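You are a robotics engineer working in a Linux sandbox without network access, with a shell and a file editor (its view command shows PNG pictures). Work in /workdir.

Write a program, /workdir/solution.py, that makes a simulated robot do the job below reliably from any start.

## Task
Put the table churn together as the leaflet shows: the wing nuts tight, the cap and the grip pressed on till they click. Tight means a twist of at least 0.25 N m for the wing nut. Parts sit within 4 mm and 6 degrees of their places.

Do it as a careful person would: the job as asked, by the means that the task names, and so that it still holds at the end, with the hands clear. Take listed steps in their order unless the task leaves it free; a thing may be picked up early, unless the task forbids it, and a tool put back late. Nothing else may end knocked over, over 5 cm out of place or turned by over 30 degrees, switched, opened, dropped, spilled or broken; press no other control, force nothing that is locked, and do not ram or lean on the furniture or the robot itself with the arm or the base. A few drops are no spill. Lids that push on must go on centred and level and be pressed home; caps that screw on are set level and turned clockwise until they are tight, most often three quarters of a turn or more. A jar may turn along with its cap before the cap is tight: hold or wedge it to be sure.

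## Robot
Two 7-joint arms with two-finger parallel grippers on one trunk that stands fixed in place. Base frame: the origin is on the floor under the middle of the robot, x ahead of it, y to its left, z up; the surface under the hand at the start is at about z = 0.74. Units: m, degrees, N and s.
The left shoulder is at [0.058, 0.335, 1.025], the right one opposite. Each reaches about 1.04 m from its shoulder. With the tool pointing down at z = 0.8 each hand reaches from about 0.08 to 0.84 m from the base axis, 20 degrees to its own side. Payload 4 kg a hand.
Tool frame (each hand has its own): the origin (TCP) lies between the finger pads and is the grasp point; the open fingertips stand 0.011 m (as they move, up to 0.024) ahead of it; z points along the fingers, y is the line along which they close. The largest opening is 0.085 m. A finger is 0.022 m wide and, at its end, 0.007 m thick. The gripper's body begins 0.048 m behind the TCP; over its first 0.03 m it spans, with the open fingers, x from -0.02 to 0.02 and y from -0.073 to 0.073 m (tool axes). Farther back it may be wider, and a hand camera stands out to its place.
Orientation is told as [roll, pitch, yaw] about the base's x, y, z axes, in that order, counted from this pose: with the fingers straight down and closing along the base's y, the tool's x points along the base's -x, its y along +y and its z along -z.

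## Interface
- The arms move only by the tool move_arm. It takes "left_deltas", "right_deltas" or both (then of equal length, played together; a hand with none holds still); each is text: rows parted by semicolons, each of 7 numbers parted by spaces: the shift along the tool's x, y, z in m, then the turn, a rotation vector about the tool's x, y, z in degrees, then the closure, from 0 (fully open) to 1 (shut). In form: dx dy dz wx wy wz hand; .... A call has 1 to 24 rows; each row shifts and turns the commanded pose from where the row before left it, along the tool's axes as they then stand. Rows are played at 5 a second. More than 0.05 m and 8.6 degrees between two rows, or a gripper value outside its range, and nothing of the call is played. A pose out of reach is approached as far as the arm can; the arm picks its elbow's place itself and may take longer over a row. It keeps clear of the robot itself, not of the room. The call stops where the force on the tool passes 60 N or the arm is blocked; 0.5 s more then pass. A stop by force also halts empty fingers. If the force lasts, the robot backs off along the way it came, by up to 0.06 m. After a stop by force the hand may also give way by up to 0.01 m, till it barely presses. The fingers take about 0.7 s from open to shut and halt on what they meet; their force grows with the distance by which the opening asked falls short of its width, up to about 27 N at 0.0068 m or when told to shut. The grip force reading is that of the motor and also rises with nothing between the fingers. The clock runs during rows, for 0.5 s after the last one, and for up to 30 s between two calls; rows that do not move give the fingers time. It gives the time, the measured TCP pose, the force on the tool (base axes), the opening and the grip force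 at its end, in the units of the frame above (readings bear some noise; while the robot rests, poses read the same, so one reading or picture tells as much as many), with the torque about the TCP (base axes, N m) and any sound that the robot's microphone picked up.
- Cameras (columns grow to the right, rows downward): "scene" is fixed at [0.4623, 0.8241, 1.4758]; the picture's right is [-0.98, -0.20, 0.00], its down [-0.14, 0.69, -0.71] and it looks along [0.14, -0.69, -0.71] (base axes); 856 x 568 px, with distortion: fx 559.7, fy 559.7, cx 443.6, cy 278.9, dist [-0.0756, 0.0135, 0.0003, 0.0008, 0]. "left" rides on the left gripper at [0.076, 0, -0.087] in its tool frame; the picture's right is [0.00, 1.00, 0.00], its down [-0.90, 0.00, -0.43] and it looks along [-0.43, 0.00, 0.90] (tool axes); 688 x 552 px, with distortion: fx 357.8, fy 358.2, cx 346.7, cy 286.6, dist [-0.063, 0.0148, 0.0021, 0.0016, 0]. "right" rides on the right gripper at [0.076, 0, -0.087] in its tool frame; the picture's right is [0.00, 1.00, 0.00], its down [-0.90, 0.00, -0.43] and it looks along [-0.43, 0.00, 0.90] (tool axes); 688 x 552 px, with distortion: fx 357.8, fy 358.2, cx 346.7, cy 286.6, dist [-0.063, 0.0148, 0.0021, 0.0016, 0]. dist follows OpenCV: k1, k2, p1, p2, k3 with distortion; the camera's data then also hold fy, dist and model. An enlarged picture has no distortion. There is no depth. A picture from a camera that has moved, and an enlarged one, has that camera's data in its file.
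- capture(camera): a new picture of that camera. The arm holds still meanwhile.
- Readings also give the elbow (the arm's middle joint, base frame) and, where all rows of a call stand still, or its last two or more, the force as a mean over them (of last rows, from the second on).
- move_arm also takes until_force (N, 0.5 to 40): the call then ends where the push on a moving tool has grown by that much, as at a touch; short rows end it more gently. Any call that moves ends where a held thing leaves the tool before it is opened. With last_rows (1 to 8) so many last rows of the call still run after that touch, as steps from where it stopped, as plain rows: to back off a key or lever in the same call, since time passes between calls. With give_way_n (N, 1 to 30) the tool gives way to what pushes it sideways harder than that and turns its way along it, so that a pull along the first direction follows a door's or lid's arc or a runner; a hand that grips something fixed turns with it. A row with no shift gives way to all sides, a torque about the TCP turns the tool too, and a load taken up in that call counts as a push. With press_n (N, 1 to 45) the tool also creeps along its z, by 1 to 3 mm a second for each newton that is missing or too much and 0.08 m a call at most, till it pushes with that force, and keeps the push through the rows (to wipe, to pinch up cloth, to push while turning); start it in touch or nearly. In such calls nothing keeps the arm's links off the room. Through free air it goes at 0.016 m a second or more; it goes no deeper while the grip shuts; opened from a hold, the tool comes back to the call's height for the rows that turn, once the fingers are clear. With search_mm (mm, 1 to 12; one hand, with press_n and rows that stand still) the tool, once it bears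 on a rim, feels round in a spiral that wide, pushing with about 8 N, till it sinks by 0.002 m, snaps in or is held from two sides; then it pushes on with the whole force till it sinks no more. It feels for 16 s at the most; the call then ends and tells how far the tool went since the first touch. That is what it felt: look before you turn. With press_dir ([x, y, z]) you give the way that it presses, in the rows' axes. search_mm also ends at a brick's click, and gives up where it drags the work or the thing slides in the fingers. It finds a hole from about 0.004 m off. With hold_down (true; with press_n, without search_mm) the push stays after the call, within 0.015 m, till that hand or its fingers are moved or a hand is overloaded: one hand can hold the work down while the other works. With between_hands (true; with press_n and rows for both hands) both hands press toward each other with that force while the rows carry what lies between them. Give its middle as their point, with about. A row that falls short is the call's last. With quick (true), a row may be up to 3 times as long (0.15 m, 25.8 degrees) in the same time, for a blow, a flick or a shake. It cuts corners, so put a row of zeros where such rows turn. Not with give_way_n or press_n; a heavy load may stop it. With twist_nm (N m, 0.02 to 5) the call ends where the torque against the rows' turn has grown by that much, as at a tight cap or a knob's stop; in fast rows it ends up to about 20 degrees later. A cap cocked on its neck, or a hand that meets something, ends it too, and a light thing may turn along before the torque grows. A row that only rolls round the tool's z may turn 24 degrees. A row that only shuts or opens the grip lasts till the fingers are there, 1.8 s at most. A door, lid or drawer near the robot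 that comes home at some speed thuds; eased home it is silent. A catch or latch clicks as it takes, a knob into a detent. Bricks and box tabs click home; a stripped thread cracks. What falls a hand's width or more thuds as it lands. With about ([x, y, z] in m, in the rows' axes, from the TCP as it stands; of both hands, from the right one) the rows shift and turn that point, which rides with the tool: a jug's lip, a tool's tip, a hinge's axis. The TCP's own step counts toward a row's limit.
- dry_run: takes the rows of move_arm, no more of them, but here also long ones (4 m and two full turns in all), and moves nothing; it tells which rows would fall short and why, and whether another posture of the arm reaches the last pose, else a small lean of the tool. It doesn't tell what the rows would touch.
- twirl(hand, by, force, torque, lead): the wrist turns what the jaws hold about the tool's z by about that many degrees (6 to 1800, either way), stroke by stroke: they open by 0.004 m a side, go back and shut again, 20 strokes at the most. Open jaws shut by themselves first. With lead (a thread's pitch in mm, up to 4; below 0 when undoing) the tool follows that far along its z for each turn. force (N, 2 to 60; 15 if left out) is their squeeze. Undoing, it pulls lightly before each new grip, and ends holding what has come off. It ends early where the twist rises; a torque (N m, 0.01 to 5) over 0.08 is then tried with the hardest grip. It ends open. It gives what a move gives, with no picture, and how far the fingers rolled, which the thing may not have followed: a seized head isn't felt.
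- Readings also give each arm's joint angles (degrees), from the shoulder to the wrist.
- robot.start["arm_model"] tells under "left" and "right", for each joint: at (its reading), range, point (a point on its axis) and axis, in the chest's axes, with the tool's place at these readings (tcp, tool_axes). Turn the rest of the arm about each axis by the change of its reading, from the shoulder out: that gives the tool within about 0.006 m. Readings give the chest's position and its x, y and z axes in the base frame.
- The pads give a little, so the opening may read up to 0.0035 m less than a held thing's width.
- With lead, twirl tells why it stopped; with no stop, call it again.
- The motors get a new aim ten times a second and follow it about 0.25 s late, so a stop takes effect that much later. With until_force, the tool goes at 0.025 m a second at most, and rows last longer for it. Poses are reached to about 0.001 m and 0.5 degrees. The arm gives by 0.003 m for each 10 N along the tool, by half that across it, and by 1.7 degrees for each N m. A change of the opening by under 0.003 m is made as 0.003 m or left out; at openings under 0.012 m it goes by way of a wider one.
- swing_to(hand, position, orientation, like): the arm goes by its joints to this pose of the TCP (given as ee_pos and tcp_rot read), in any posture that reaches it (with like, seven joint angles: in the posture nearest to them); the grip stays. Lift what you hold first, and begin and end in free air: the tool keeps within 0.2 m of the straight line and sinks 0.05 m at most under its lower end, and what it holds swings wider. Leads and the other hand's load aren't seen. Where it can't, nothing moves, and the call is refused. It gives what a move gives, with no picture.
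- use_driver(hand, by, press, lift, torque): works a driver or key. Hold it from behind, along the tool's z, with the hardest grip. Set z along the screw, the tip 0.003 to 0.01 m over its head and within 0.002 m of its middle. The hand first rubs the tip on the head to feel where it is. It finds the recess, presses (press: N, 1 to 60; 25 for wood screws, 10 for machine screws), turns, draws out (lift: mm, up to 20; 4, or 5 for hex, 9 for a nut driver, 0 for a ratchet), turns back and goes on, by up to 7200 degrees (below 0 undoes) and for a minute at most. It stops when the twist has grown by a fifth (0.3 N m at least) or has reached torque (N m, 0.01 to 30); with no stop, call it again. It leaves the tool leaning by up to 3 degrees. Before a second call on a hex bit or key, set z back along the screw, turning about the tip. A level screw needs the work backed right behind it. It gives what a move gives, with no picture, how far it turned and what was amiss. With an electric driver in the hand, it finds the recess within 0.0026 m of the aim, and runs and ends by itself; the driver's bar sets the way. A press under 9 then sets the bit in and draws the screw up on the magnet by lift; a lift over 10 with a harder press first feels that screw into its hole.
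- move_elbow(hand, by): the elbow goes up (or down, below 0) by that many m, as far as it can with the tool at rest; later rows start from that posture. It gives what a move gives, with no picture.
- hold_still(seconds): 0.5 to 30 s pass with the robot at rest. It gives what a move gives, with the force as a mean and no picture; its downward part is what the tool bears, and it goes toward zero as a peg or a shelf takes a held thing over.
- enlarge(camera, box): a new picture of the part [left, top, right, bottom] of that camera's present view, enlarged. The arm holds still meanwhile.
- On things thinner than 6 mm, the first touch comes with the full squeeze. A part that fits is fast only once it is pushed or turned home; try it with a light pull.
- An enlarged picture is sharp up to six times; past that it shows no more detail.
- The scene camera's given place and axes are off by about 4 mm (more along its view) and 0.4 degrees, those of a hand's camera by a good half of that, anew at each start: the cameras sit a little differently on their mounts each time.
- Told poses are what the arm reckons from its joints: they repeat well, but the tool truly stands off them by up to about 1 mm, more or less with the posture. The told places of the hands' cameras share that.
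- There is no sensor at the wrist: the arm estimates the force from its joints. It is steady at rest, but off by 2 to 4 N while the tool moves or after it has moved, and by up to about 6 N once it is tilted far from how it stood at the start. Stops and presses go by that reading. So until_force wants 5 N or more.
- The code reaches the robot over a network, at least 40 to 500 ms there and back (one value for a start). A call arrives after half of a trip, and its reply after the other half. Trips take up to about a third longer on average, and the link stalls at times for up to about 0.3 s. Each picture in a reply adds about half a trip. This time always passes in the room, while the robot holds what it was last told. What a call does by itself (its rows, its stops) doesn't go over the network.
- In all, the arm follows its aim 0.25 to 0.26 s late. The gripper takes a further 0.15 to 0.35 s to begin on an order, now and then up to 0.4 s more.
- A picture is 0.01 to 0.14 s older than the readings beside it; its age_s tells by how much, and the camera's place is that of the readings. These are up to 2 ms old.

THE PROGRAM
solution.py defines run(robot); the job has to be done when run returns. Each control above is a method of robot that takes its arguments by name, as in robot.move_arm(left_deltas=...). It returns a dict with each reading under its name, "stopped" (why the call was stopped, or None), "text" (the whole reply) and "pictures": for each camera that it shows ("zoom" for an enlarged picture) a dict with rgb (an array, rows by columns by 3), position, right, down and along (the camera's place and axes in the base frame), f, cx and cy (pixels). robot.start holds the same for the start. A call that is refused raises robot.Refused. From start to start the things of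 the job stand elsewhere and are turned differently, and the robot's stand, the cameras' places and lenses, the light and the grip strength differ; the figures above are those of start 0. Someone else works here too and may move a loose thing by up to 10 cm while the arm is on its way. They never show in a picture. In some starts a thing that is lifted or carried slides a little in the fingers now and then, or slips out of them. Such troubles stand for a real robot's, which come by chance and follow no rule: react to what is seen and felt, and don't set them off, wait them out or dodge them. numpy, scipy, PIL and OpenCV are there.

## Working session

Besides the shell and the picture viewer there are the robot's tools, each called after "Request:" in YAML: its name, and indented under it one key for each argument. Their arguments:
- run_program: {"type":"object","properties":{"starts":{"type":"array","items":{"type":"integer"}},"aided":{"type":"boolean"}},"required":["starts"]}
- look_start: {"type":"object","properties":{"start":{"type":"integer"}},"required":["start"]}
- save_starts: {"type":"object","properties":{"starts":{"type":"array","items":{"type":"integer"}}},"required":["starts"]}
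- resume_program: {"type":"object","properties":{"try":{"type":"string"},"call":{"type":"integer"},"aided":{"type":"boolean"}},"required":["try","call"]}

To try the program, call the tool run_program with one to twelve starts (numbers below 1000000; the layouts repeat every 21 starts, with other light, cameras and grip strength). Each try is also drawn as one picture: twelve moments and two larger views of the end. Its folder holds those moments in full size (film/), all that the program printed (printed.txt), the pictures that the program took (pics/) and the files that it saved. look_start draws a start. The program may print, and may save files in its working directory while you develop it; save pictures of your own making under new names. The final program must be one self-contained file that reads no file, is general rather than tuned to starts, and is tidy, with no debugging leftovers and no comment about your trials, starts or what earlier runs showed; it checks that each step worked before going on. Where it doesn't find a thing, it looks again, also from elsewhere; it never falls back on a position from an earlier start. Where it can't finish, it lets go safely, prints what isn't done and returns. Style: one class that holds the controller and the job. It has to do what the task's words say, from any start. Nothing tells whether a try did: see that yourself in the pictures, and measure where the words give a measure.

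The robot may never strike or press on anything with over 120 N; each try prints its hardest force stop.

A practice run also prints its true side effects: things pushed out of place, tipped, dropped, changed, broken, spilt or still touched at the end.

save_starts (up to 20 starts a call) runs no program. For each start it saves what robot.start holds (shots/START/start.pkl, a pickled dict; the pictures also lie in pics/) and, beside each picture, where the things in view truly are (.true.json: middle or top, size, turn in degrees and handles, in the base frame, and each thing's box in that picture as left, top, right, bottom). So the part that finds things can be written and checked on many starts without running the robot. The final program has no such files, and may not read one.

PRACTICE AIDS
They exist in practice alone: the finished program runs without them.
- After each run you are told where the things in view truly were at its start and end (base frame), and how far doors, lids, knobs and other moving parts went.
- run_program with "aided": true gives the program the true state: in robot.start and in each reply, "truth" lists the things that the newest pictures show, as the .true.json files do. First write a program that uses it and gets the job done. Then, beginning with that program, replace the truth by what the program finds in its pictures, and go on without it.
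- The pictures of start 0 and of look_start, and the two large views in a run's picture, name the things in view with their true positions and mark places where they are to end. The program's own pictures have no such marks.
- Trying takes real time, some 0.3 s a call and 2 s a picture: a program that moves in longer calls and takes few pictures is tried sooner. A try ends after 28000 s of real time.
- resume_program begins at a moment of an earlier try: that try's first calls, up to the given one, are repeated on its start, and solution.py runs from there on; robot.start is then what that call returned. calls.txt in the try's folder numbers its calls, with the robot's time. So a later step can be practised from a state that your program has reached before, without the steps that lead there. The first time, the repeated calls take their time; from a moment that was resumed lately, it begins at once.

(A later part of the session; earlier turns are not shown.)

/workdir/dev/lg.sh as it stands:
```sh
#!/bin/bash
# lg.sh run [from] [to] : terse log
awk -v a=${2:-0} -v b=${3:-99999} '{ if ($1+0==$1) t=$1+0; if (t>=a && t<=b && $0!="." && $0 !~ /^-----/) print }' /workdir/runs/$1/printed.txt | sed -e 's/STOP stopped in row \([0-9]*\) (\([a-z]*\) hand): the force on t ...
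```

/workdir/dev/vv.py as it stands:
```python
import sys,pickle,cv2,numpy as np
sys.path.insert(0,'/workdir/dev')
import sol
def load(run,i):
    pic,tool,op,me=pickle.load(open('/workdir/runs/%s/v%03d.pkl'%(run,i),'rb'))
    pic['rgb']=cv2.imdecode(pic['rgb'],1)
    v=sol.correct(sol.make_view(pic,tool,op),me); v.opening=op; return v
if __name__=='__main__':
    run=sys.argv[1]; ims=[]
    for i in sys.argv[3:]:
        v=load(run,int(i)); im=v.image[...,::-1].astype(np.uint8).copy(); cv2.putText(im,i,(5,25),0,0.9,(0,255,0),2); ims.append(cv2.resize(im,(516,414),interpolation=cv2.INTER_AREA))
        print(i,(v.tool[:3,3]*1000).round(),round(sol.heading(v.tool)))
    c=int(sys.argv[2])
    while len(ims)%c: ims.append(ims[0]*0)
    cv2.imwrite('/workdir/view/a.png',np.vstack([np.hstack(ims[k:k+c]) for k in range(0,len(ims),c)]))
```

View /workdir/view/a.png

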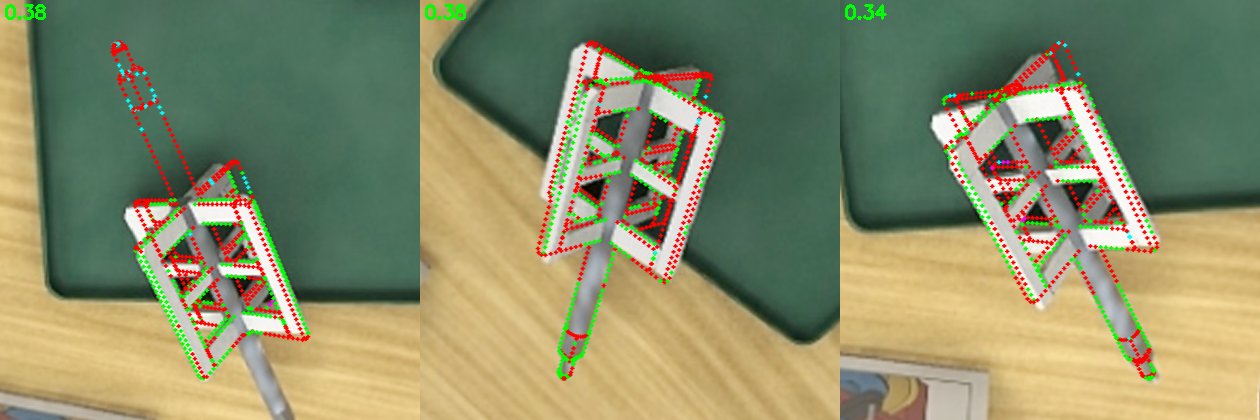

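```bash
cd /workdir && cp view/a.png view/b.png && python3 dev/vv.py 018_start3 3 39 40 41 && grep -n "dasher" runs/018_start3/printed.txt | tail -8 | cut -c1-200; ls runs/018_start3 | grep -v '^[fv][0-9]'
```

```text
39 [ 554.  281. 1020.] 14
40 [ 584.  280. 1021.] 54
41 [ 580.  280. 1020.] 9
125: 411.2   search v66 dasher 2.6s 0.22 [637.2 336.6 743.1] y37.7 l0.0 | 0.20 [663.4 317.  743.2] y40.3 l0.0
126: 418.5   search v67 dasher 2.0s 0.14 [ 436.1 -142.1  743. ] y-1.9 l0.0 | 0.13 [ 503.8 -146.5  743.2] y1.1 l0.0
127: 424.6   search v68 dasher 2.4s 0.19 [663.1 325.2 743. ] y17.7 l0.0 | 0.17 [630.4 302.5 743. ] y34.0 l0.0
128: 430.2   search v69 dasher 2.1s 0.19 [321.2 186.7 742.8] y0.2 l0.0 | 0.18 [650.  327.9 743. ] y12.0 l0.0
129: 436.0   search v70 dasher 2.2s 0.14 [629.9 346.  743. ] y41.3 l0.0 | 0.12 [650.8 352.7 743. ] y28.4 l0.0
130:Trouble: the dasher is nowhere to be seen
132: 436.0   TRUE dasher [0.688, 0.351, 0.778] -53.0 90 [0.723, 0.834]
135:Not done: the dasher, the lid, clearing the way, the bridge, the first nut, the second nut, the crank, the cap, the grip, turning the crank across the bridge
calls.txt
film
film.png
pics
printed.txt
solution.py
```

Request:
run_program:
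  starts: [0,1,2,3,5,8]
  aided: true

```text
start 0: the program ran to its end; ended at 842 s after 512 calls; force stops 0; side effects: none; picture: runs/022_start0/film.png
truly, at the start (base frame, m): churn tub middle [0.628, 0.126, 0.825], turned 102.0 degrees; cream can middle [0.701, 0.454, 0.796], turned -94.0 degrees; dasher middle [0.62, 0.364, 0.826], turned -74.0 degrees; can lid middle [0.557, 0.467, 0.757], turned -94.0 degrees; red bridge middle [0.604, -0.098, 0.751], turned 13.0 degrees; black crank middle [0.521, -0.215, 0.766], turned 134.0 degrees; wing nut middle [0.703, -0.147, 0.754], turned -7.0 degrees; wing nut middle [0.718, -0.211, 0.754], turned 23.0 degrees; shaft cap middle [0.619, -0.188, 0.752], turned -96.0 degrees; wooden grip middle [0.636, -0.231, 0.767], turned -77.0 degrees; crank tray middle [0.62, -0.167, 0.747], turned -77.0 degrees
truly, at the end (base frame, m): churn tub middle [0.488, 0.078, 0.825], turned 72.0 degrees; cream can middle [0.489, 0.078, 0.806], turned -42.0 degrees; dasher middle [0.49, 0.078, 0.84], turned -21.0 degrees; can lid middle [0.489, 0.079, 0.864], turned -115.0 degrees; red bridge middle [0.489, 0.079, 0.889], turned -108.0 degrees; black crank middle [0.466, 0.087, 0.918], turned 159.0 degrees; wing nut middle [0.46, -0.01, 0.906], turned -44.0 degrees; wing nut middle [0.516, 0.167, 0.906], turned 119.0 degrees; shaft cap middle [0.49, 0.078, 0.92], turned 3.0 degrees; wooden grip middle [0.438, 0.098, 0.934], turned -9.0 degrees; cream can tray middle [0.628, 0.414, 0.747], turned -94.0 degrees; crank tray middle [0.62, -0.167, 0.747], turned -77.0 degrees
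------------------------------------------------------------------------------------------------------------------------------------------------------------------------------------------------------------------------------------------------------------------------------------------------------------------------------------------------------------------------------------------------------------------------------------------------------------------------------------------------------------------------------------------------------------------------------------------------------------------------------------------------------------------------------------------------------------------------------------------------------------------------------------------------------------------------------------------------------------------------------------------------------------------------------------------------------------------------------------------------------------------------------------------------------------------------------------------------------------------------------------------------------------------------------------------------------------------------------------------------------------------------------------------------------------------------------------------------------------------------------------------------------------------------------------------------------------------------------------------------------------------------------------------------------------------------------------------------------------------------------------------------------------------------------------------------------------------------------------------------------------------------------------------------------------------------------------------------------------------------------------------------------------------------------------------------------------------------------------------------------------------------------------------------------------------------------------------------------------------------------------------------------------------------------------------------------------------------------------------------------------------------------------------------------------------------------------------------------------------------------------------------------------------------------------------------------------------------------------------------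---------------------------------------------------------------------------------------------------

start 1: the program ran to its end; ended at 725 s after 450 calls; force stops 0; side effects: none; picture: runs/022_start1/film.png
truly, at the start (base frame, m): churn tub middle [0.564, 0.096, 0.825], turned -174.0 degrees; cream can middle [0.615, 0.417, 0.796], turned -87.0 degrees; dasher middle [0.545, 0.318, 0.826], turned -67.0 degrees; can lid middle [0.47, 0.412, 0.757], turned -87.0 degrees; red bridge middle [0.536, -0.15, 0.751], turned 5.0 degrees; black crank middle [0.463, -0.292, 0.766], turned 31.0 degrees; wing nut middle [0.626, -0.213, 0.754], turned -15.0 degrees; wing nut middle [0.632, -0.278, 0.754], turned 15.0 degrees; shaft cap middle [0.499, -0.215, 0.752], turned -162.0 degrees; wooden grip middle [0.547, -0.286, 0.767], turned -85.0 degrees; cream can tray middle [0.547, 0.368, 0.747], turned -87.0 degrees; crank tray middle [0.542, -0.22, 0.747], turned -85.0 degrees
truly, at the end (base frame, m): churn tub middle [0.514, 0.04, 0.825], turned 179.0 degrees; cream can middle [0.515, 0.04, 0.806], turned -116.0 degrees; dasher middle [0.514, 0.041, 0.84], turned -1.0 degrees; can lid middle [0.514, 0.041, 0.864], turned -90.0 degrees; red bridge middle [0.513, 0.04, 0.889], turned -1.0 degrees; black crank middle [0.514, 0.015, 0.918], turned -91.0 degrees; wing nut middle [0.607, 0.038, 0.906], turned -51.0 degrees; wing nut middle [0.421, 0.042, 0.906], turned 121.0 degrees; shaft cap middle [0.514, 0.041, 0.92], turned -89.0 degrees; wooden grip middle [0.514, -0.014, 0.934], turned -5.0 degrees; cream can tray middle [0.547, 0.368, 0.747], turned -87.0 degrees; crank tray middle [0.542, -0.22, 0.747], turned -85.0 degrees
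------------------------------------------------------------------------------------------------------------------------------------------------------------------------------------------------------------------------------------------------------------------------------------------------------------------------------------------------------------------------------------------------------------------------------------------------------------------------------------------------------------------------------------------------------------------------------------------------------------------------------------------------------------------------------------------------------------------------------------------------------------------------------------------------------------------------------------------------------------------------------------------------------------------------------------------------------------------------------------------------------------------------------------------------------------------------------------------------------------------------------------------------------------------------------------------------------------------------------------------------------------------------------------------------------------------------------------------------------------------------------------------------------------------------------------------------------------------------------------------------------------------------------------------------------------------------------------------------------------------------------------------------------------------------------------------------------------------------------------------------------------------------------------------------------------------------------------------------------------------------------------------------------------------------------------------------------------------------------------------------------------------------------------------------------------------------------------------------------------------------------------------------------------------------------------------------------------------------------------------------------------------------------------------------------------------------------------------------------------------------------------------------------------------------------------------------------------------------------------------------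---------------------------------------------------------------------------------------------------

start 2: the program ran to its end; ended at 782 s after 452 calls; force stops 0; side effects: none; picture: runs/022_start2/film.png
truly, at the start (base frame, m): churn tub middle [0.566, 0.099, 0.825], turned -152.0 degrees; cream can middle [0.645, 0.42, 0.796], turned -109.0 degrees; dasher middle [0.543, 0.354, 0.826], turned -89.0 degrees; can lid middle [0.508, 0.47, 0.757], turned -109.0 degrees; red bridge middle [0.573, -0.09, 0.751], turned -2.0 degrees; black crank middle [0.489, -0.183, 0.766], turned -84.0 degrees; wing nut middle [0.656, -0.162, 0.754], turned -22.0 degrees; wing nut middle [0.654, -0.228, 0.754], turned 8.0 degrees; shaft cap middle [0.571, -0.16, 0.752], turned -92.0 degrees; wooden grip middle [0.55, -0.223, 0.756], turned -3.0 degrees; crank tray middle [0.571, -0.16, 0.747], turned -92.0 degrees; cream can tray middle [0.564, 0.4, 0.747], turned -109.0 degrees
truly, at the end (base frame, m): churn tub middle [0.514, 0.119, 0.825], turned 154.0 degrees; cream can middle [0.514, 0.12, 0.806], turned -150.0 degrees; dasher middle [0.514, 0.121, 0.84], turned 156.0 degrees; can lid middle [0.514, 0.12, 0.864], turned -104.0 degrees; red bridge middle [0.514, 0.12, 0.889], turned -25.0 degrees; black crank middle [0.503, 0.098, 0.918], turned -116.0 degrees; wing nut middle [0.598, 0.079, 0.906], turned -43.0 degrees; wing nut middle [0.431, 0.16, 0.906], turned -35.0 degrees; shaft cap middle [0.514, 0.121, 0.92], turned 156.0 degrees; wooden grip middle [0.49, 0.072, 0.934], turned -77.0 degrees; cream can tray middle [0.564, 0.4, 0.747], turned -109.0 degrees; crank tray middle [0.571, -0.16, 0.747], turned -92.0 degrees
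------------------------------------------------------------------------------------------------------------------------------------------------------------------------------------------------------------------------------------------------------------------------------------------------------------------------------------------------------------------------------------------------------------------------------------------------------------------------------------------------------------------------------------------------------------------------------------------------------------------------------------------------------------------------------------------------------------------------------------------------------------------------------------------------------------------------------------------------------------------------------------------------------------------------------------------------------------------------------------------------------------------------------------------------------------------------------------------------------------------------------------------------------------------------------------------------------------------------------------------------------------------------------------------------------------------------------------------------------------------------------------------------------------------------------------------------------------------------------------------------------------------------------------------------------------------------------------------------------------------------------------------------------------------------------------------------------------------------------------------------------------------------------------------------------------------------------------------------------------------------------------------------------------------------------------------------------------------------------------------------------------------------------------------------------------------------------------------------------------------------------------------------------------------------------------------------------------------------------------------------------------------------------------------------------------------------------------------------------------------------------------------------------------------------------------------------------------------------------------------------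---------------------------------------------------------------------------------------------------

start 3: the program ran to its end; ended at 833 s after 472 calls; force stops 0; side effects: none; picture: runs/022_start3/film.png
truly, at the start (base frame, m): churn tub middle [0.565, 0.016, 0.825], turned 74.0 degrees; cream can middle [0.605, 0.39, 0.796], turned -77.0 degrees; dasher middle [0.553, 0.281, 0.826], turned -57.0 degrees; can lid middle [0.463, 0.361, 0.757], turned -77.0 degrees; red bridge middle [0.562, -0.195, 0.751], turned -2.0 degrees; black crank middle [0.463, -0.301, 0.766], turned 177.0 degrees; wing nut middle [0.644, -0.268, 0.754], turned -22.0 degrees; wing nut middle [0.642, -0.334, 0.754], turned 8.0 degrees; shaft cap middle [0.574, -0.261, 0.752], turned 26.0 degrees; wooden grip middle [0.557, -0.331, 0.767], turned -92.0 degrees; cream can tray middle [0.547, 0.331, 0.747], turned -77.0 degrees; crank tray middle [0.559, -0.265, 0.747], turned -92.0 degrees; leaflet middle [0.884, 0.117, 0.873], turned -90.0 degrees
truly, at the end (base frame, m): churn tub middle [0.542, 0.023, 0.825], turned 74.0 degrees; cream can middle [0.543, 0.023, 0.806], turned -16.0 degrees; dasher middle [0.543, 0.024, 0.84], turned -17.0 degrees; can lid middle [0.543, 0.024, 0.864], turned -65.0 degrees; red bridge middle [0.542, 0.023, 0.889], turned -105.0 degrees; black crank middle [0.518, 0.032, 0.918], turned 164.0 degrees; wing nut middle [0.517, -0.067, 0.906], turned -55.0 degrees; wing nut middle [0.567, 0.112, 0.906], turned 143.0 degrees; shaft cap middle [0.543, 0.024, 0.92], turned 75.0 degrees; wooden grip middle [0.49, 0.04, 0.934], turned -29.0 degrees; cream can tray middle [0.547, 0.331, 0.747], turned -77.0 degrees; crank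 tray middle [0.559, -0.265, 0.747], turned -92.0 degrees
--------------------------------------------------------------------------------------------------------------------------------------------------------------------------------------------------------------------------------------------------------------------------------------------------------------------------------------------------------------------------------------------------------------------------------------------------------------------------------------------------------------------------------------------------------------------------------------------------------------------------------------------------------------------------------------------------------------------------------------------------------------------------------------------------------------------------------------------------------------------------------------------------------------------------------------------------------------------------------------------------------------------------------------------------------------------------------------------------------------------------------------------------------------------------------------------------------------------------------------------------------------------------------------------------------------------------------------------------------------------------------------------------------------------------------------------------------------------------------------------------------------------------------------------------------------------------------------------------------------------------------------------------------------------------------------------------------------------------------------------------------------------------------------------------------------------------------------------------------------------------------------------------------------------------------------------------------------------------------------------------------------------------------------------------------------------------------------------------------------------------------------------------------------------------------------------------------------------------------------------------------------------------------------------------------------------------------------------------------------------------------------------------------------------------------------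-------------------------------------------------------------------------------------------------------------------------------------------------------------

start 5: the program ran to its end; ended at 772 s after 452 calls; force stops 0; side effects: none; picture: runs/022_start5/film.png
truly, at the start (base frame, m): churn tub middle [0.638, 0.023, 0.825], turned 30.0 degrees; cream can middle [0.661, 0.374, 0.796], turned -84.0 degrees; dasher middle [0.597, 0.271, 0.826], turned -64.0 degrees; can lid middle [0.517, 0.361, 0.757], turned -84.0 degrees; red bridge middle [0.622, -0.2, 0.751], turned 10.0 degrees; black crank middle [0.545, -0.308, 0.766], turned -66.0 degrees; wing nut middle [0.718, -0.254, 0.754], turned -10.0 degrees; wing nut middle [0.73, -0.319, 0.754], turned 20.0 degrees; shaft cap middle [0.634, -0.269, 0.752], turned -80.0 degrees; wooden grip middle [0.629, -0.331, 0.756], turned 145.0 degrees; cream can tray middle [0.597, 0.321, 0.747], turned -84.0 degrees; crank tray middle [0.634, -0.269, 0.747], turned -80.0 degrees
truly, at the end (base frame, m): churn tub middle [0.546, -0.004, 0.825], turned 42.0 degrees; cream can middle [0.547, -0.004, 0.806], turned -55.0 degrees; dasher middle [0.546, -0.005, 0.84], turned -138.0 degrees; can lid middle [0.546, -0.004, 0.864], turned -72.0 degrees; red bridge middle [0.546, -0.004, 0.889], turned -138.0 degrees; black crank middle [0.528, 0.015, 0.918], turned 131.0 degrees; wing nut middle [0.615, 0.058, 0.906], turned -40.0 degrees; wing nut middle [0.477, -0.067, 0.906], turned 131.0 degrees; shaft cap middle [0.546, -0.005, 0.92], turned 161.0 degrees; wooden grip middle [0.509, 0.037, 0.934], turned 105.0 degrees; cream can tray middle [0.597, 0.321, 0.747], turned -84.0 degrees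; crank tray middle [0.634, -0.269, 0.747], turned -80.0 degrees
-------------------------------------------------------------------------------------------------------------------------------------------------------------------------------------------------------------------------------------------------------------------------------------------------------------------------------------------------------------------------------------------------------------------------------------------------------------------------------------------------------------------------------------------------------------------------------------------------------------------------------------------------------------------------------------------------------------------------------------------------------------------------------------------------------------------------------------------------------------------------------------------------------------------------------------------------------------------------------------------------------------------------------------------------------------------------------------------------------------------------------------------------------------------------------------------------------------------------------------------------------------------------------------------------------------------------------------------------------------------------------------------------------------------------------------------------------------------------------------------------------------------------------------------------------------------------------------------------------------------------------------------------------------------------------------------------------------------------------------------------------------------------------------------------------------------------------------------------------------------------------------------------------------------------------------------------------------------------------------------------------------------------------------------------------------------------------------------------------------------------------------------------------------------------------------------------------------------------------------------------------------------------------------------------------------------------------------------------------------------------------------------------------------------------------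--------------------------------------------------------------------------------------------------------------------------------------------------------------------

start 8: the program ran to its end; ended at 838 s after 494 calls; force stops 0; side effects: none; picture: runs/022_start8/film.png
truly, at the start (base frame, m): churn tub middle [0.602, 0.129, 0.825], turned 116.0 degrees; cream can middle [0.625, 0.467, 0.796], turned -91.0 degrees; dasher middle [0.548, 0.374, 0.826], turned -71.0 degrees; can lid middle [0.48, 0.473, 0.757], turned -91.0 degrees; red bridge middle [0.53, -0.105, 0.751], turned 3.0 degrees; black crank middle [0.455, -0.216, 0.766], turned 16.0 degrees; wing nut middle [0.618, -0.171, 0.754], turned -17.0 degrees; wing nut middle [0.621, -0.237, 0.754], turned 13.0 degrees; shaft cap middle [0.547, -0.182, 0.752], turned 98.0 degrees; wooden grip middle [0.548, -0.237, 0.756], turned -2.0 degrees; crank tray middle [0.533, -0.175, 0.747], turned -87.0 degrees
truly, at the end (base frame, m): churn tub middle [0.545, 0.08, 0.825], turned 116.0 degrees; cream can middle [0.547, 0.08, 0.806], turned -5.0 degrees; dasher middle [0.546, 0.082, 0.84], turned -151.0 degrees; can lid middle [0.546, 0.081, 0.864], turned -95.0 degrees; red bridge middle [0.546, 0.081, 0.889], turned -63.0 degrees; black crank middle [0.523, 0.071, 0.918], turned -153.0 degrees; wing nut middle [0.504, 0.163, 0.906], turned -43.0 degrees; wing nut middle [0.587, -0.003, 0.906], turned 136.0 degrees; shaft cap middle [0.546, 0.082, 0.92], turned 38.0 degrees; wooden grip middle [0.497, 0.057, 0.934], turned -57.0 degrees; cream can tray middle [0.554, 0.424, 0.747], turned -91.0 degrees; crank tray middle [0.534, -0.175, 0.747], turned -87.0 degrees
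------------------------------------------------------------------------------------------------------------------------------------------------------------------------------------------------------------------------------------------------------------------------------------------------------------------------------------------------------------------------------------------------------------------------------------------------------------------------------------------------------------------------------------------------------------------------------------------------------------------------------------------------------------------------------------------------------------------------------------------------------------------------------------------------------------------------------------------------------------------------------------------------------------------------------------------------------------------------------------------------------------------------------------------------------------------------------------------------------------------------------------------------------------------------------------------------------------------------------------------------------------------------------------------------------------------------------------------------------------------------------------------------------------------------------------------------------------------------------------------------------------------------------------------------------------------------------------------------------------------------------------------------------------------------------------------------------------------------------------------------------------------------------------------------------------------------------------------------------------------------------------------------------------------------------------------------------------------------------------------------------------------------------------------------------------------------------------------------------------------------------------------------------------------------------------------------------------------------------------------------------------------------------------------------------------------------------------------------------------------------------------------------------------------------------------------------------------------------------------------------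---------------------------------------------------------------------------------------------------
```

```bash
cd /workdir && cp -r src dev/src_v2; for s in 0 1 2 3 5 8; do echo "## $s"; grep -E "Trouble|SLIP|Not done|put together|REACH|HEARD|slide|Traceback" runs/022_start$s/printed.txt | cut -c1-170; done
```

```text
## 0
  10.6   slide left [627.1 128.9 735.4] y101.5 l0.0 -> [527.1  78.9 735.4] y101.5 l0.0 strain 0.099 -> 0.000
Trouble: the dasher does not sit in the fingers as it should
Trouble: the lid is no longer where it was
 768.9   HEARD snap
 807.5   HEARD snap
The churn is put together.
## 1
   9.3   slide left [565.4  97.2 738.2] y5.6 l0.0 -> [515.4  47.2 738.2] y5.6 l0.0 strain 0.064 -> 0.000
 653.3   HEARD snap
 691.2   HEARD snap
The churn is put together.
## 2
  11.5   slide left [564.2  98.2 737.4] y27.9 l0.0 -> [514.2  98.2 737.4] y-22.1 l0.0 strain 0.075 -> 0.000
  32.5   REACH left hand out of reach, approached as far as the arm can: row 1 (row 1: the arm can't take that pose from this posture; 
  53.3   slide left [527.9 111.1 737.7] y-7.3 l0.0 -> [517.9 111.1 737.7] y-32.3 l0.0 strain 0.031 -> 0.000
 667.9   HEARD snap
 708.7   REACH right hand out of reach, approached as far as the arm can: row 8 (row 8: joint 6 at its end (1 is at the shoulder); shor
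 712.4   REACH right hand out of reach, approached as far as the arm can: row 1 (row 1: joint 6 at its end (1 is at the shoulder); shor
 715.4   REACH right hand out of reach, approached as far as the arm can: row 1 (row 1: joint 6 at its end (1 is at the shoulder); shor
 746.8   HEARD snap
The churn is put together.
## 3
  10.7   slide left [564.6  16.4 738.7] y73.8 l0.0 -> [544.6  16.4 738.7] y73.8 l0.0 strain 0.013 -> 0.000
 731.6   HEARD snap
 796.1   HEARD snap
The churn is put together.
## 5
  10.8   slide left [637.7  18.6 739.3] y29.7 l0.0 -> [547.7 -21.4 739.3] y29.7 l0.0 strain 0.089 -> 0.000
 664.0   HEARD snap
 737.9   HEARD snap
The churn is put together.
## 8
  11.0   slide left [600.6 131.7 738.4] y115.8 l0.0 -> [550.6  81.7 738.4] y115.8 l0.0 strain 0.064 -> 0.000
Trouble: the tub has been moved out of reach
 632.1   slide left [559.   86.4 740.7] y88.0 l0.0 -> [549.   76.4 740.7] y113.0 l0.0 strain 0.040 -> 0.000
 728.4   HEARD snap
 769.2   REACH right hand out of reach, approached as far as the arm can: row 8 (row 8: joint 6 at its end (1 is at the shoulder); shor
 802.7   HEARD snap
The churn is put together.
```

View /workdir/runs/022_start2/film.png

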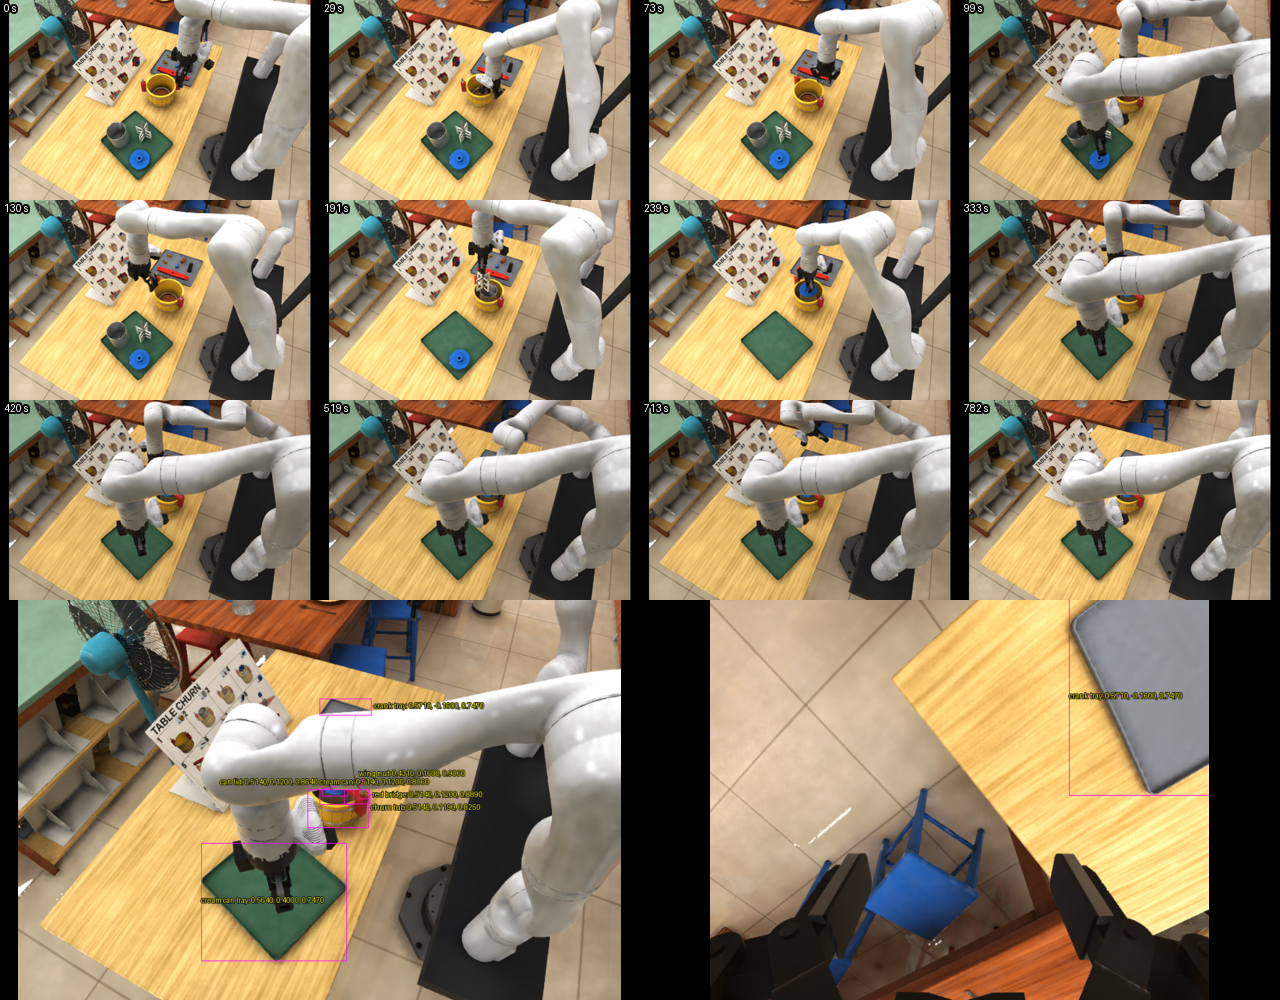

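```bash
cd /workdir && for s in 0 8; do echo "## $s"; grep -E "===|TRUE.*tub" runs/022_start$s/printed.txt | cut -c1-120 | tail -16; done; W=130 dev/lg.sh 022_start0 560 700 | grep -v shut | cut -c1-125 | sed -e 's/ J .*//' | head -70
```

```text
## 0
 230.8 ===  fit lid real 237 cpu 34
 276.1   TRUE churn tub [0.524, 0.08, 0.825] 100.0 0 [0.74, 0.91]
 276.1 ===  fit bridge real 284 cpu 37
 313.6   TRUE churn tub [0.524, 0.08, 0.825] 100.0 0 [0.74, 0.91]
 313.6 ===  fit first nut real 321 cpu 40
 509.6   TRUE churn tub [0.487, 0.077, 0.825] 75.0 0 [0.74, 0.91]
 509.6 ===  fit second nut real 610 cpu 42
 678.0   TRUE churn tub [0.488, 0.078, 0.825] 72.0 0 [0.74, 0.91]
 678.0 ===  fit crank real 874 cpu 50
 711.0   TRUE churn tub [0.488, 0.078, 0.825] 72.0 0 [0.74, 0.91]
 711.0 ===  fit cap real 915 cpu 54
 772.8   TRUE churn tub [0.488, 0.078, 0.825] 72.0 0 [0.74, 0.91]
 772.8 ===  fit grip real 1029 cpu 56
 812.3   TRUE churn tub [0.488, 0.078, 0.825] 72.0 0 [0.74, 0.91]
 812.3 ===  square_crank real 1102 cpu 59
 836.5 ===  park right real 1141 cpu 61
## 8
 156.4 ===  fit lid real 145 cpu 18
 190.3   TRUE churn tub [0.546, 0.085, 0.825] 121.0 0 [0.74, 0.91]
 190.3 ===  fit bridge real 180 cpu 20
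 229.0   TRUE churn tub [0.546, 0.085, 0.825] 121.0 0 [0.74, 0.91]
 229.0 ===  fit first nut real 223 cpu 23
 396.9   TRUE churn tub [0.532, 0.077, 0.825] 108.0 0 [0.74, 0.91]
 396.9 ===  fit second nut real 451 cpu 26
 577.3   TRUE churn tub [0.56, 0.086, 0.825] 88.0 0 [0.74, 0.91]
 577.3 ===  fit crank real 724 cpu 33
 696.5   TRUE churn tub [0.545, 0.08, 0.825] 116.0 0 [0.74, 0.91]
 696.5 ===  fit cap real 857 cpu 48
 733.0   TRUE churn tub [0.545, 0.08, 0.825] 116.0 0 [0.74, 0.91]
 733.0 ===  fit grip real 920 cpu 50
 807.3   TRUE churn tub [0.545, 0.08, 0.825] 116.0 0 [0.74, 0.91]
 807.3 ===  square_crank real 1007 cpu 54
 833.1 ===  park right real 1047 cpu 56
 569.5 play tcp [461.8 -11.9 928.6] y158.3 l0.1 F [-2.5 -2. 0. ] Mz -0.07 o 18.0
 580.8 play tcp [461.7 -12.1 928.5] y158.8 l0.1 F [-1.3 4.4 -1.4] Mz -0.12 o 18.0
 591.7 play tcp [462. -12.2 927.3] y158.4 l0.3 F [-0.9 0.6 1.4] Mz 0.09 o 18.0
 601.6 play tcp [461.7 -12. 925.7] y158.6 l0.2 F [1. 0. -0.2] Mz -0.14 o 18.0
 614.3 play tcp [462. -12.5 926.7] y158.4 l0.3 F [-1.5 0.4 0.8] Mz -0.08 o 18.0
 623.5 play tcp [461.8 -12.2 925.5] y158.2 l0.4 F [-1.9 -3.2 1.4] Mz -0.18 o 18.0
 633.6 play tcp [461.2 -11.9 924.8] y158.4 l0.3 F [-3.5 -2.8 -2.6] Mz -0.10 o 18.0
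 643.8 play tcp [461.4 -11.9 924.2] y158.3 l0.3 F [-5.1 -2.8 -0.6] Mz -0.09 o 18.0
 654.0 play tcp [462. -12.3 924. ] y158.4 l0.1 F [-0.7 0. -1.4] Mz -0.01 o 18.0
 663.0 play tcp [462.2 -12.3 922.9] y158.6 l0.1 F [0.2 -0.5 -1. ] Mz -0.01 o 17.6
 669.9 STOP stopped in row 5 (right hand): the torque grew by the amount asked; the commanded pose is now the measured one
 671.4 play tcp [461.1 -12.2 922.6] y-66.5 l0.6 F [-3.3 1.8 -1.5] Mz -0.10 o 18.0
 672.3 play tcp [461.3 -12.6 922.6] y-68.8 l0.9 F [-3.7 1.8 -1.3] Mz 0.08 o 18.0
 673.3 play tcp [461.2 -12.4 922.6] y-71.7 l0.7 F [-2.5 2.5 -1.5] Mz 0.08 o 18.0
 674.3 play tcp [461.3 -12.1 922.6] y-74.6 l0.8 F [-2.3 1.5 -1.7] Mz 0.27 o 18.5
 675.2 play tcp [460.7 -11.2 922.5] y-77.2 l0.7 F [-3.3 0.6 -0.3] Mz 0.56 o 18.7
 678.0 TRUE churn tub [0.488, 0.078, 0.825] 72.0 0 [0.74, 0.91]
 678.0 TRUE wing nut0.8 [0.703, -0.147, 0.754] -7.0 0 [0.744, 0.764]
 678.0 TRUE wing nut0.9 [0.516, 0.167, 0.906] 119.0 0 [0.896, 0.916]
 678.0 TRUE wing nut1.1 [0.53, 0.064, 1.053] 5.0 1 [1.043, 1.063]
 678.0 === fit crank real 874 cpu 50
 682.2 search v74 crank 0.5s 0.79 [540.1 -233.9 743.4] y134.2 l0.0
 682.2 fit#71 v75 crank 0.83 [540.3 -233.6 744.3] y134.3 l0.0 moved [0.2 0.2 0.8] [0. 0. 0.1]
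 682.2 search v74 cap 0.0s 0.93 [621. -187.8 742.9] y-0.0 l0.0
 682.2 search v74 grip 0.0s 0.77 [637.6 -230.3 742.3] y0.4 l0.0
 682.2 lift crank [540.3 -233.6 744.3] y134.3 l0.0 tool [540.3 -233.6 770.5] y-45.7 l0.0 wind 58 slant 0 effort 0.04
 687.7 fit#72 v76 crank 0.85 [539.9 -233.9 744. ] y134.3 l0.0 moved [-0.4 -0.4 -0.2] [0. 0. -0.]
 692.4 lower from [0.4 -0.6 62.1] to [0.1 -0.2 0.3] tcp [540. -234.1 770.6] y-45.7 l0.2 F [-1.5 -0.3 -0.7] Mz 0.00 o 46.0
 697.9 fit#73 v77 crank 0.81 [448.3 63.8 933.5] y75.7 l0.6 moved [1.7 1.3 0.2] [0. 0.4 -0.4]
 697.9 fit#74 v78 bridged tub 0.81 [488.7 78.5 740.5] y72.1 l0.0 moved [0.9 -0.7 0.4] [0. -0. -3.1]
 697.9 fit#75 v79 shaft end 0.56 [488.9 77.3 757.3] y-17.2 l0.1 moved [0.2 -1. -0.6] [-0.2 -0.1 0.8]
```

```bash
cd /workdir && W=130 dev/lg.sh 022_start0 455 510 | sed -e 's/ J .*//' | cut -c1-110; echo; W=130 dev/lg.sh 022_start8 365 398 | sed -e 's/ J .*//' | cut -c1-110;  echo; W=130 dev/lg.sh 022_start8 545 578 | sed -e 's/ J .*//' | cut -c1-110
```

```text
 455.7 shut tcp [506.5 172.5 924. ] y-11.5 l0.3 F [0.3 0.4 -2.1] Mz -0.14 o 17.6
 461.5 play tcp [507. 172.3 923.4] y168.2 l0.4 F [0.4 1.4 -0.1] Mz 0.06 o 17.6
 468.7 shut tcp [507.1 172.5 924. ] y-11.6 l0.4 F [0.2 -0.1 -0.2] Mz -0.01 o 17.2
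 472.2 play tcp [506.6 172.7 923.4] y168.3 l0.2 F [-4.1 -0.8 -1.2] Mz -0.08 o 17.6
 478.7 shut tcp [507.4 172.6 922.8] y-11.6 l0.2 F [-1.2 0.1 -1.2] Mz -0.15 o 17.6
 483.8 play tcp [507.8 172.5 922.3] y168.7 l0.2 F [0.1 -0.2 -0.8] Mz 0.07 o 18.0
 491.1 shut tcp [506.9 172.7 923.8] y-11.5 l0.2 F [-0.8 -0.5 -1. ] Mz -0.04 o 18.0
 491.1 STOP stopped in row 4 (right hand): the torque grew by the amount asked; the commanded pose is now the 
 492.8 play tcp [506.8 172.7 923.6] y-50.2 l0.1 F [-1.6 0.4 -0.2] Mz -0.16 o 18.0
 493.8 play tcp [506.8 172.7 923.6] y-52.5 l0.0 F [-1.8 -1.6 -1. ] Mz 0.13 o 18.0
 494.8 play tcp [506.8 172.7 923.6] y-55.1 l0.1 F [-1.9 -0.4 0.3] Mz 0.38 o 18.0
 495.8 play tcp [506.9 172.7 923.6] y-57.9 l0.1 F [1.4 -0.2 -2.3] Mz 0.42 o 18.0
 496.8 play tcp [507.4 172.7 923.6] y-60.9 l0.0 F [1.6 0.6 -0.9] Mz 0.36 o 18.0
 497.8 play tcp [507.4 172.6 923.6] y-63.8 l0.1 F [3.3 2.4 -0.8] Mz 0.38 o 18.5
 498.7 play tcp [509.3 171.4 923.7] y-67.2 l0.2 F [2.5 -0.7 -1. ] Mz 0.41 o 18.5
 499.7 play tcp [511.2 169.8 923.5] y-70.1 l0.3 F [5.4 -3.1 -0.5] Mz 0.38 o 18.5
 500.7 play tcp [510.7 169.5 923.5] y-73.3 l0.3 F [3.5 -2.9 -1. ] Mz 0.33 o 18.5
 501.7 play tcp [511. 168.4 923.7] y-76.4 l0.8 F [4.6 -4.2 -0.3] Mz 0.35 o 18.5
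 502.7 play tcp [510.7 168.7 923.6] y-79.5 l0.4 F [5.6 -4.6 -0.4] Mz 0.41 o 18.5
 503.7 play tcp [509.2 170.7 923.7] y-82.2 l0.2 F [2.5 -1.6 -1.8] Mz 0.44 o 18.5
 504.7 play tcp [510.5 168.8 923.5] y-85.5 l0.3 F [1.9 -4.8 0. ] Mz 0.42 o 18.5
 505.6 play tcp [510. 169.1 923.5] y-88.3 l0.4 F [3.1 -5.8 -1.2] Mz 0.31 o 18.5
 506.6 play tcp [510.7 167.7 923.7] y-91.3 l0.4 F [2.7 -4.1 -1.4] Mz 0.45 o 18.5
 509.6 TRUE churn tub [0.487, 0.077, 0.825] 75.0 0 [0.74, 0.91]
 509.6 TRUE wing nut0.8 [0.703, -0.147, 0.754] -7.0 0 [0.744, 0.764]
 509.6 TRUE wing nut0.9 [0.511, 0.167, 0.906] 121.0 0 [0.896, 0.916]
 509.6 === fit second nut real 610 cpu 42

 365.7 play tcp [497.7 166.8 925.9] y168.5 l0.2 F [-3.3 -1. 1.2] Mz -0.05 o 17.8
 372.7 shut tcp [500.7 165.5 925.6] y-11.4 l0.4 F [1.5 0.9 -1.4] Mz -0.06 o 17.8
 376.1 play tcp [497.8 167.9 925. ] y168.2 l0.5 F [-3.9 2.5 0. ] Mz 0.00 o 17.0
 383.6 shut tcp [499.6 167.3 925.3] y-11.6 l0.4 F [1. 2.4 1.3] Mz -0.06 o 17.8
 383.6 STOP stopped in row 4 (right hand): the torque grew by the amount asked; the commanded pose is now the 
 385.1 play tcp [500.3 166.3 925.1] y-56.8 l0.4 F [0.7 -0.1 1.4] Mz -0.17 o 18.1
 386.1 play tcp [500.1 166.5 925.1] y-59.0 l0.4 F [0.9 -1.6 -0.7] Mz 0.28 o 18.1
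 387.0 play tcp [500.1 166.7 925.1] y-61.8 l0.4 F [1.3 -0.6 0.1] Mz 0.33 o 18.1
 388.0 play tcp [500.1 166.7 925.1] y-64.7 l0.5 F [1. 0.2 -0.7] Mz 0.45 o 18.1
 388.9 play tcp [500.2 166.8 925.1] y-67.5 l0.4 F [0.6 -1.1 1.2] Mz 0.52 o 18.5
 389.9 play tcp [501.9 166.8 925. ] y-70.7 l0.4 F [4.3 1.1 1.7] Mz 0.45 o 18.5
 390.8 play tcp [503.3 165.7 925.2] y-74.2 l0.2 F [5.6 0.6 -0.2] Mz 0.45 o 18.5
 391.8 play tcp [504.4 165.2 925.1] y-76.7 l0.2 F [5.1 0.7 0. ] Mz 0.52 o 18.5
 392.8 play tcp [504.4 164.9 925.2] y-80.1 l0.4 F [6.9 0.7 1. ] Mz 0.47 o 18.5
 393.7 play tcp [502.3 165.3 925.1] y-82.9 l0.4 F [2.3 -2. -1.8] Mz 0.54 o 18.5
 396.9 TRUE churn tub [0.532, 0.077, 0.825] 108.0 0 [0.74, 0.91]
 396.9 TRUE wing nut0.8 [0.621, -0.237, 0.754] 13.0 0 [0.744, 0.764]
 396.9 TRUE wing nut0.9 [0.502, 0.166, 0.906] -51.0 0 [0.896, 0.916]
 396.9 === fit second nut real 451 cpu 26

 549.9 shut tcp [559.3 -10.2 923.5] y-27.1 l0.3 F [-1.2 -3. -0.9] Mz 0.00 o 18.1
 553.2 play tcp [560.7 -12.3 923.1] y152.7 l0.4 F [0.9 -5. 1.8] Mz 0.13 o 18.1
 559.1 shut tcp [559. -10.8 922.1] y-26.8 l0.4 F [-0.9 -4.6 -0.1] Mz -0.01 o 18.1
 559.1 STOP stopped in row 4 (right hand): the torque grew by the amount asked; the commanded pose is now the 
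 560.8 play tcp [559. -9.3 921.9] y-64.9 l0.3 F [1.3 -1.3 -0.1] Mz -0.10 o 18.1
 561.7 play tcp [559.2 -9.6 921.9] y-67.3 l0.3 F [0.1 0.7 0.1] Mz 0.17 o 18.1
 562.7 play tcp [559.2 -9.7 921.9] y-69.9 l0.2 F [-0.5 -2.6 0.5] Mz 0.26 o 18.1
 563.7 play tcp [559.3 -9.8 921.9] y-73.0 l0.3 F [0.5 -2.7 -0.1] Mz 0.27 o 18.5
 564.6 play tcp [559.3 -10. 922. ] y-75.7 l0.3 F [0.2 -2.3 0.3] Mz 0.38 o 18.5
 565.6 play tcp [559. -10.2 922. ] y-78.8 l0.4 F [0. -2.6 0.4] Mz 0.41 o 18.9
 566.5 play tcp [558.1 -10.1 921.7] y-81.8 l0.3 F [-2.5 -2.7 1.5] Mz 0.50 o 18.9
 567.5 play tcp [557.9 -10.1 921.7] y-84.6 l0.2 F [-2.4 -4.6 1.1] Mz 0.41 o 18.9
 568.5 play tcp [555.3 -8.2 921.9] y-87.5 l0.4 F [-5.7 -5.7 0.3] Mz 0.47 o 18.9
 569.4 play tcp [557. -8.4 921.8] y-91.1 l0.2 F [-3.2 -0.2 -1.4] Mz 0.19 o 18.5
 570.4 play tcp [555.8 -8. 921.8] y-93.7 l0.1 F [-3.7 -0.1 1.7] Mz 0.41 o 18.5
 571.3 play tcp [554.6 -6.6 921.9] y-96.5 l0.4 F [-6.8 2.2 1.8] Mz 0.50 o 18.5
 572.3 play tcp [555. -5.7 921.8] y-99.6 l0.1 F [-5.3 2.8 -0.8] Mz 0.47 o 18.5
 573.2 play tcp [557.1 -7.4 921.7] y-103.1 l0.0 F [-3.2 2.5 0.5] Mz 0.29 o 18.5
 574.2 play tcp [556.1 -6.5 921.7] y-105.4 l0.1 F [-5.8 -0.4 0.6] Mz 0.42 o 18.5
 577.3 TRUE churn tub [0.56, 0.086, 0.825] 88.0 0 [0.74, 0.91]
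 577.3 TRUE wing nut0.8 [0.621, -0.236, 0.754] 13.0 0 [0.744, 0.764]
 577.3 TRUE wing nut0.9 [0.556, -0.007, 0.906] 107.0 0 [0.896, 0.916]
 577.3 TRUE wing nut1.1 [0.55, 0.068, 1.053] -176.0 0 [1.043, 1.063]
 577.3 === fit crank real 724 cpu 33
```

```bash
cd /workdir && for s in 1 2 3 5; do echo "## $s"; grep -E " play |TRUE.*tub" runs/022_start$s/printed.txt | awk '/TRUE/{printf "\n tub %s %s %s | ", $5,$6,$8} / play /{for(i=1;i<=NF;i++) if($i=="Mz") printf "%s ", $(i+1)}' | sed -n 5,7p; echo; done
```

```text
## 1
 tub [0.515, 0.048, -172.0 | -0.09 -0.16 0.06 -0.08 -0.03 -0.12 -0.11 -0.19 -0.14 -0.10 -0.01 0.11 0.02 0.07 0.17 0.12 0.11 0.10 0.12 0.09 0.06 0.04 0.01 0.04 0.07 0.09 -0.01 -0.04 -0.11 0.27 0.39 0.49 0.56 
 tub [0.515, 0.048, -173.0 | 0.07 0.09 0.13 0.11 0.09 0.07 0.10 0.21 0.11 -0.06 0.15 0.07 0.11 0.14 -0.03 0.05 0.11 0.16 0.06 0.01 0.07 -0.10 0.07 0.07 0.17 0.39 0.52 0.67 
 tub [0.514, 0.04, 179.0 | 

## 2
 tub [0.515, 0.118, 154.0 | 0.05 0.05 0.06 0.08 0.02 0.18 0.15 0.13 -0.03 0.15 0.15 -0.03 0.02 0.50 0.55 
 tub [0.516, 0.118, 155.0 | 0.16 0.16 0.14 0.15 0.06 0.08 0.20 0.07 0.14 0.15 0.12 0.10 0.26 0.38 0.44 0.59 
 tub [0.514, 0.119, 154.0 | 

## 3
 tub [0.543, 0.021, 77.0 | 0.10 0.01 0.05 0.13 0.00 -0.14 0.17 0.04 0.28 0.28 0.21 0.26 0.11 0.01 0.07 0.06 0.03 0.16 -0.01 0.04 0.30 0.30 0.48 0.75 
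 tub [0.542, 0.023, 77.0 | 0.28 0.21 0.03 0.04 0.20 0.20 0.13 0.02 0.20 0.14 0.11 0.28 0.25 0.30 0.09 0.15 0.16 0.13 0.12 0.16 0.06 0.25 0.11 0.06 0.15 0.13 0.12 0.20 0.31 0.30 0.55 
 tub [0.542, 0.023, 74.0 | 

## 5
 tub [0.547, -0.004, 42.0 | 0.16 -0.03 0.08 0.15 0.09 0.03 0.06 0.14 0.05 0.02 0.20 0.11 -0.16 0.20 0.52 0.56 
 tub [0.547, -0.004, 42.0 | 0.04 0.00 -0.03 0.13 0.11 -0.04 0.09 0.08 0.22 0.16 0.10 0.13 0.04 0.19 0.40 0.34 0.59 
 tub [0.546, -0.004, 42.0 | 
```

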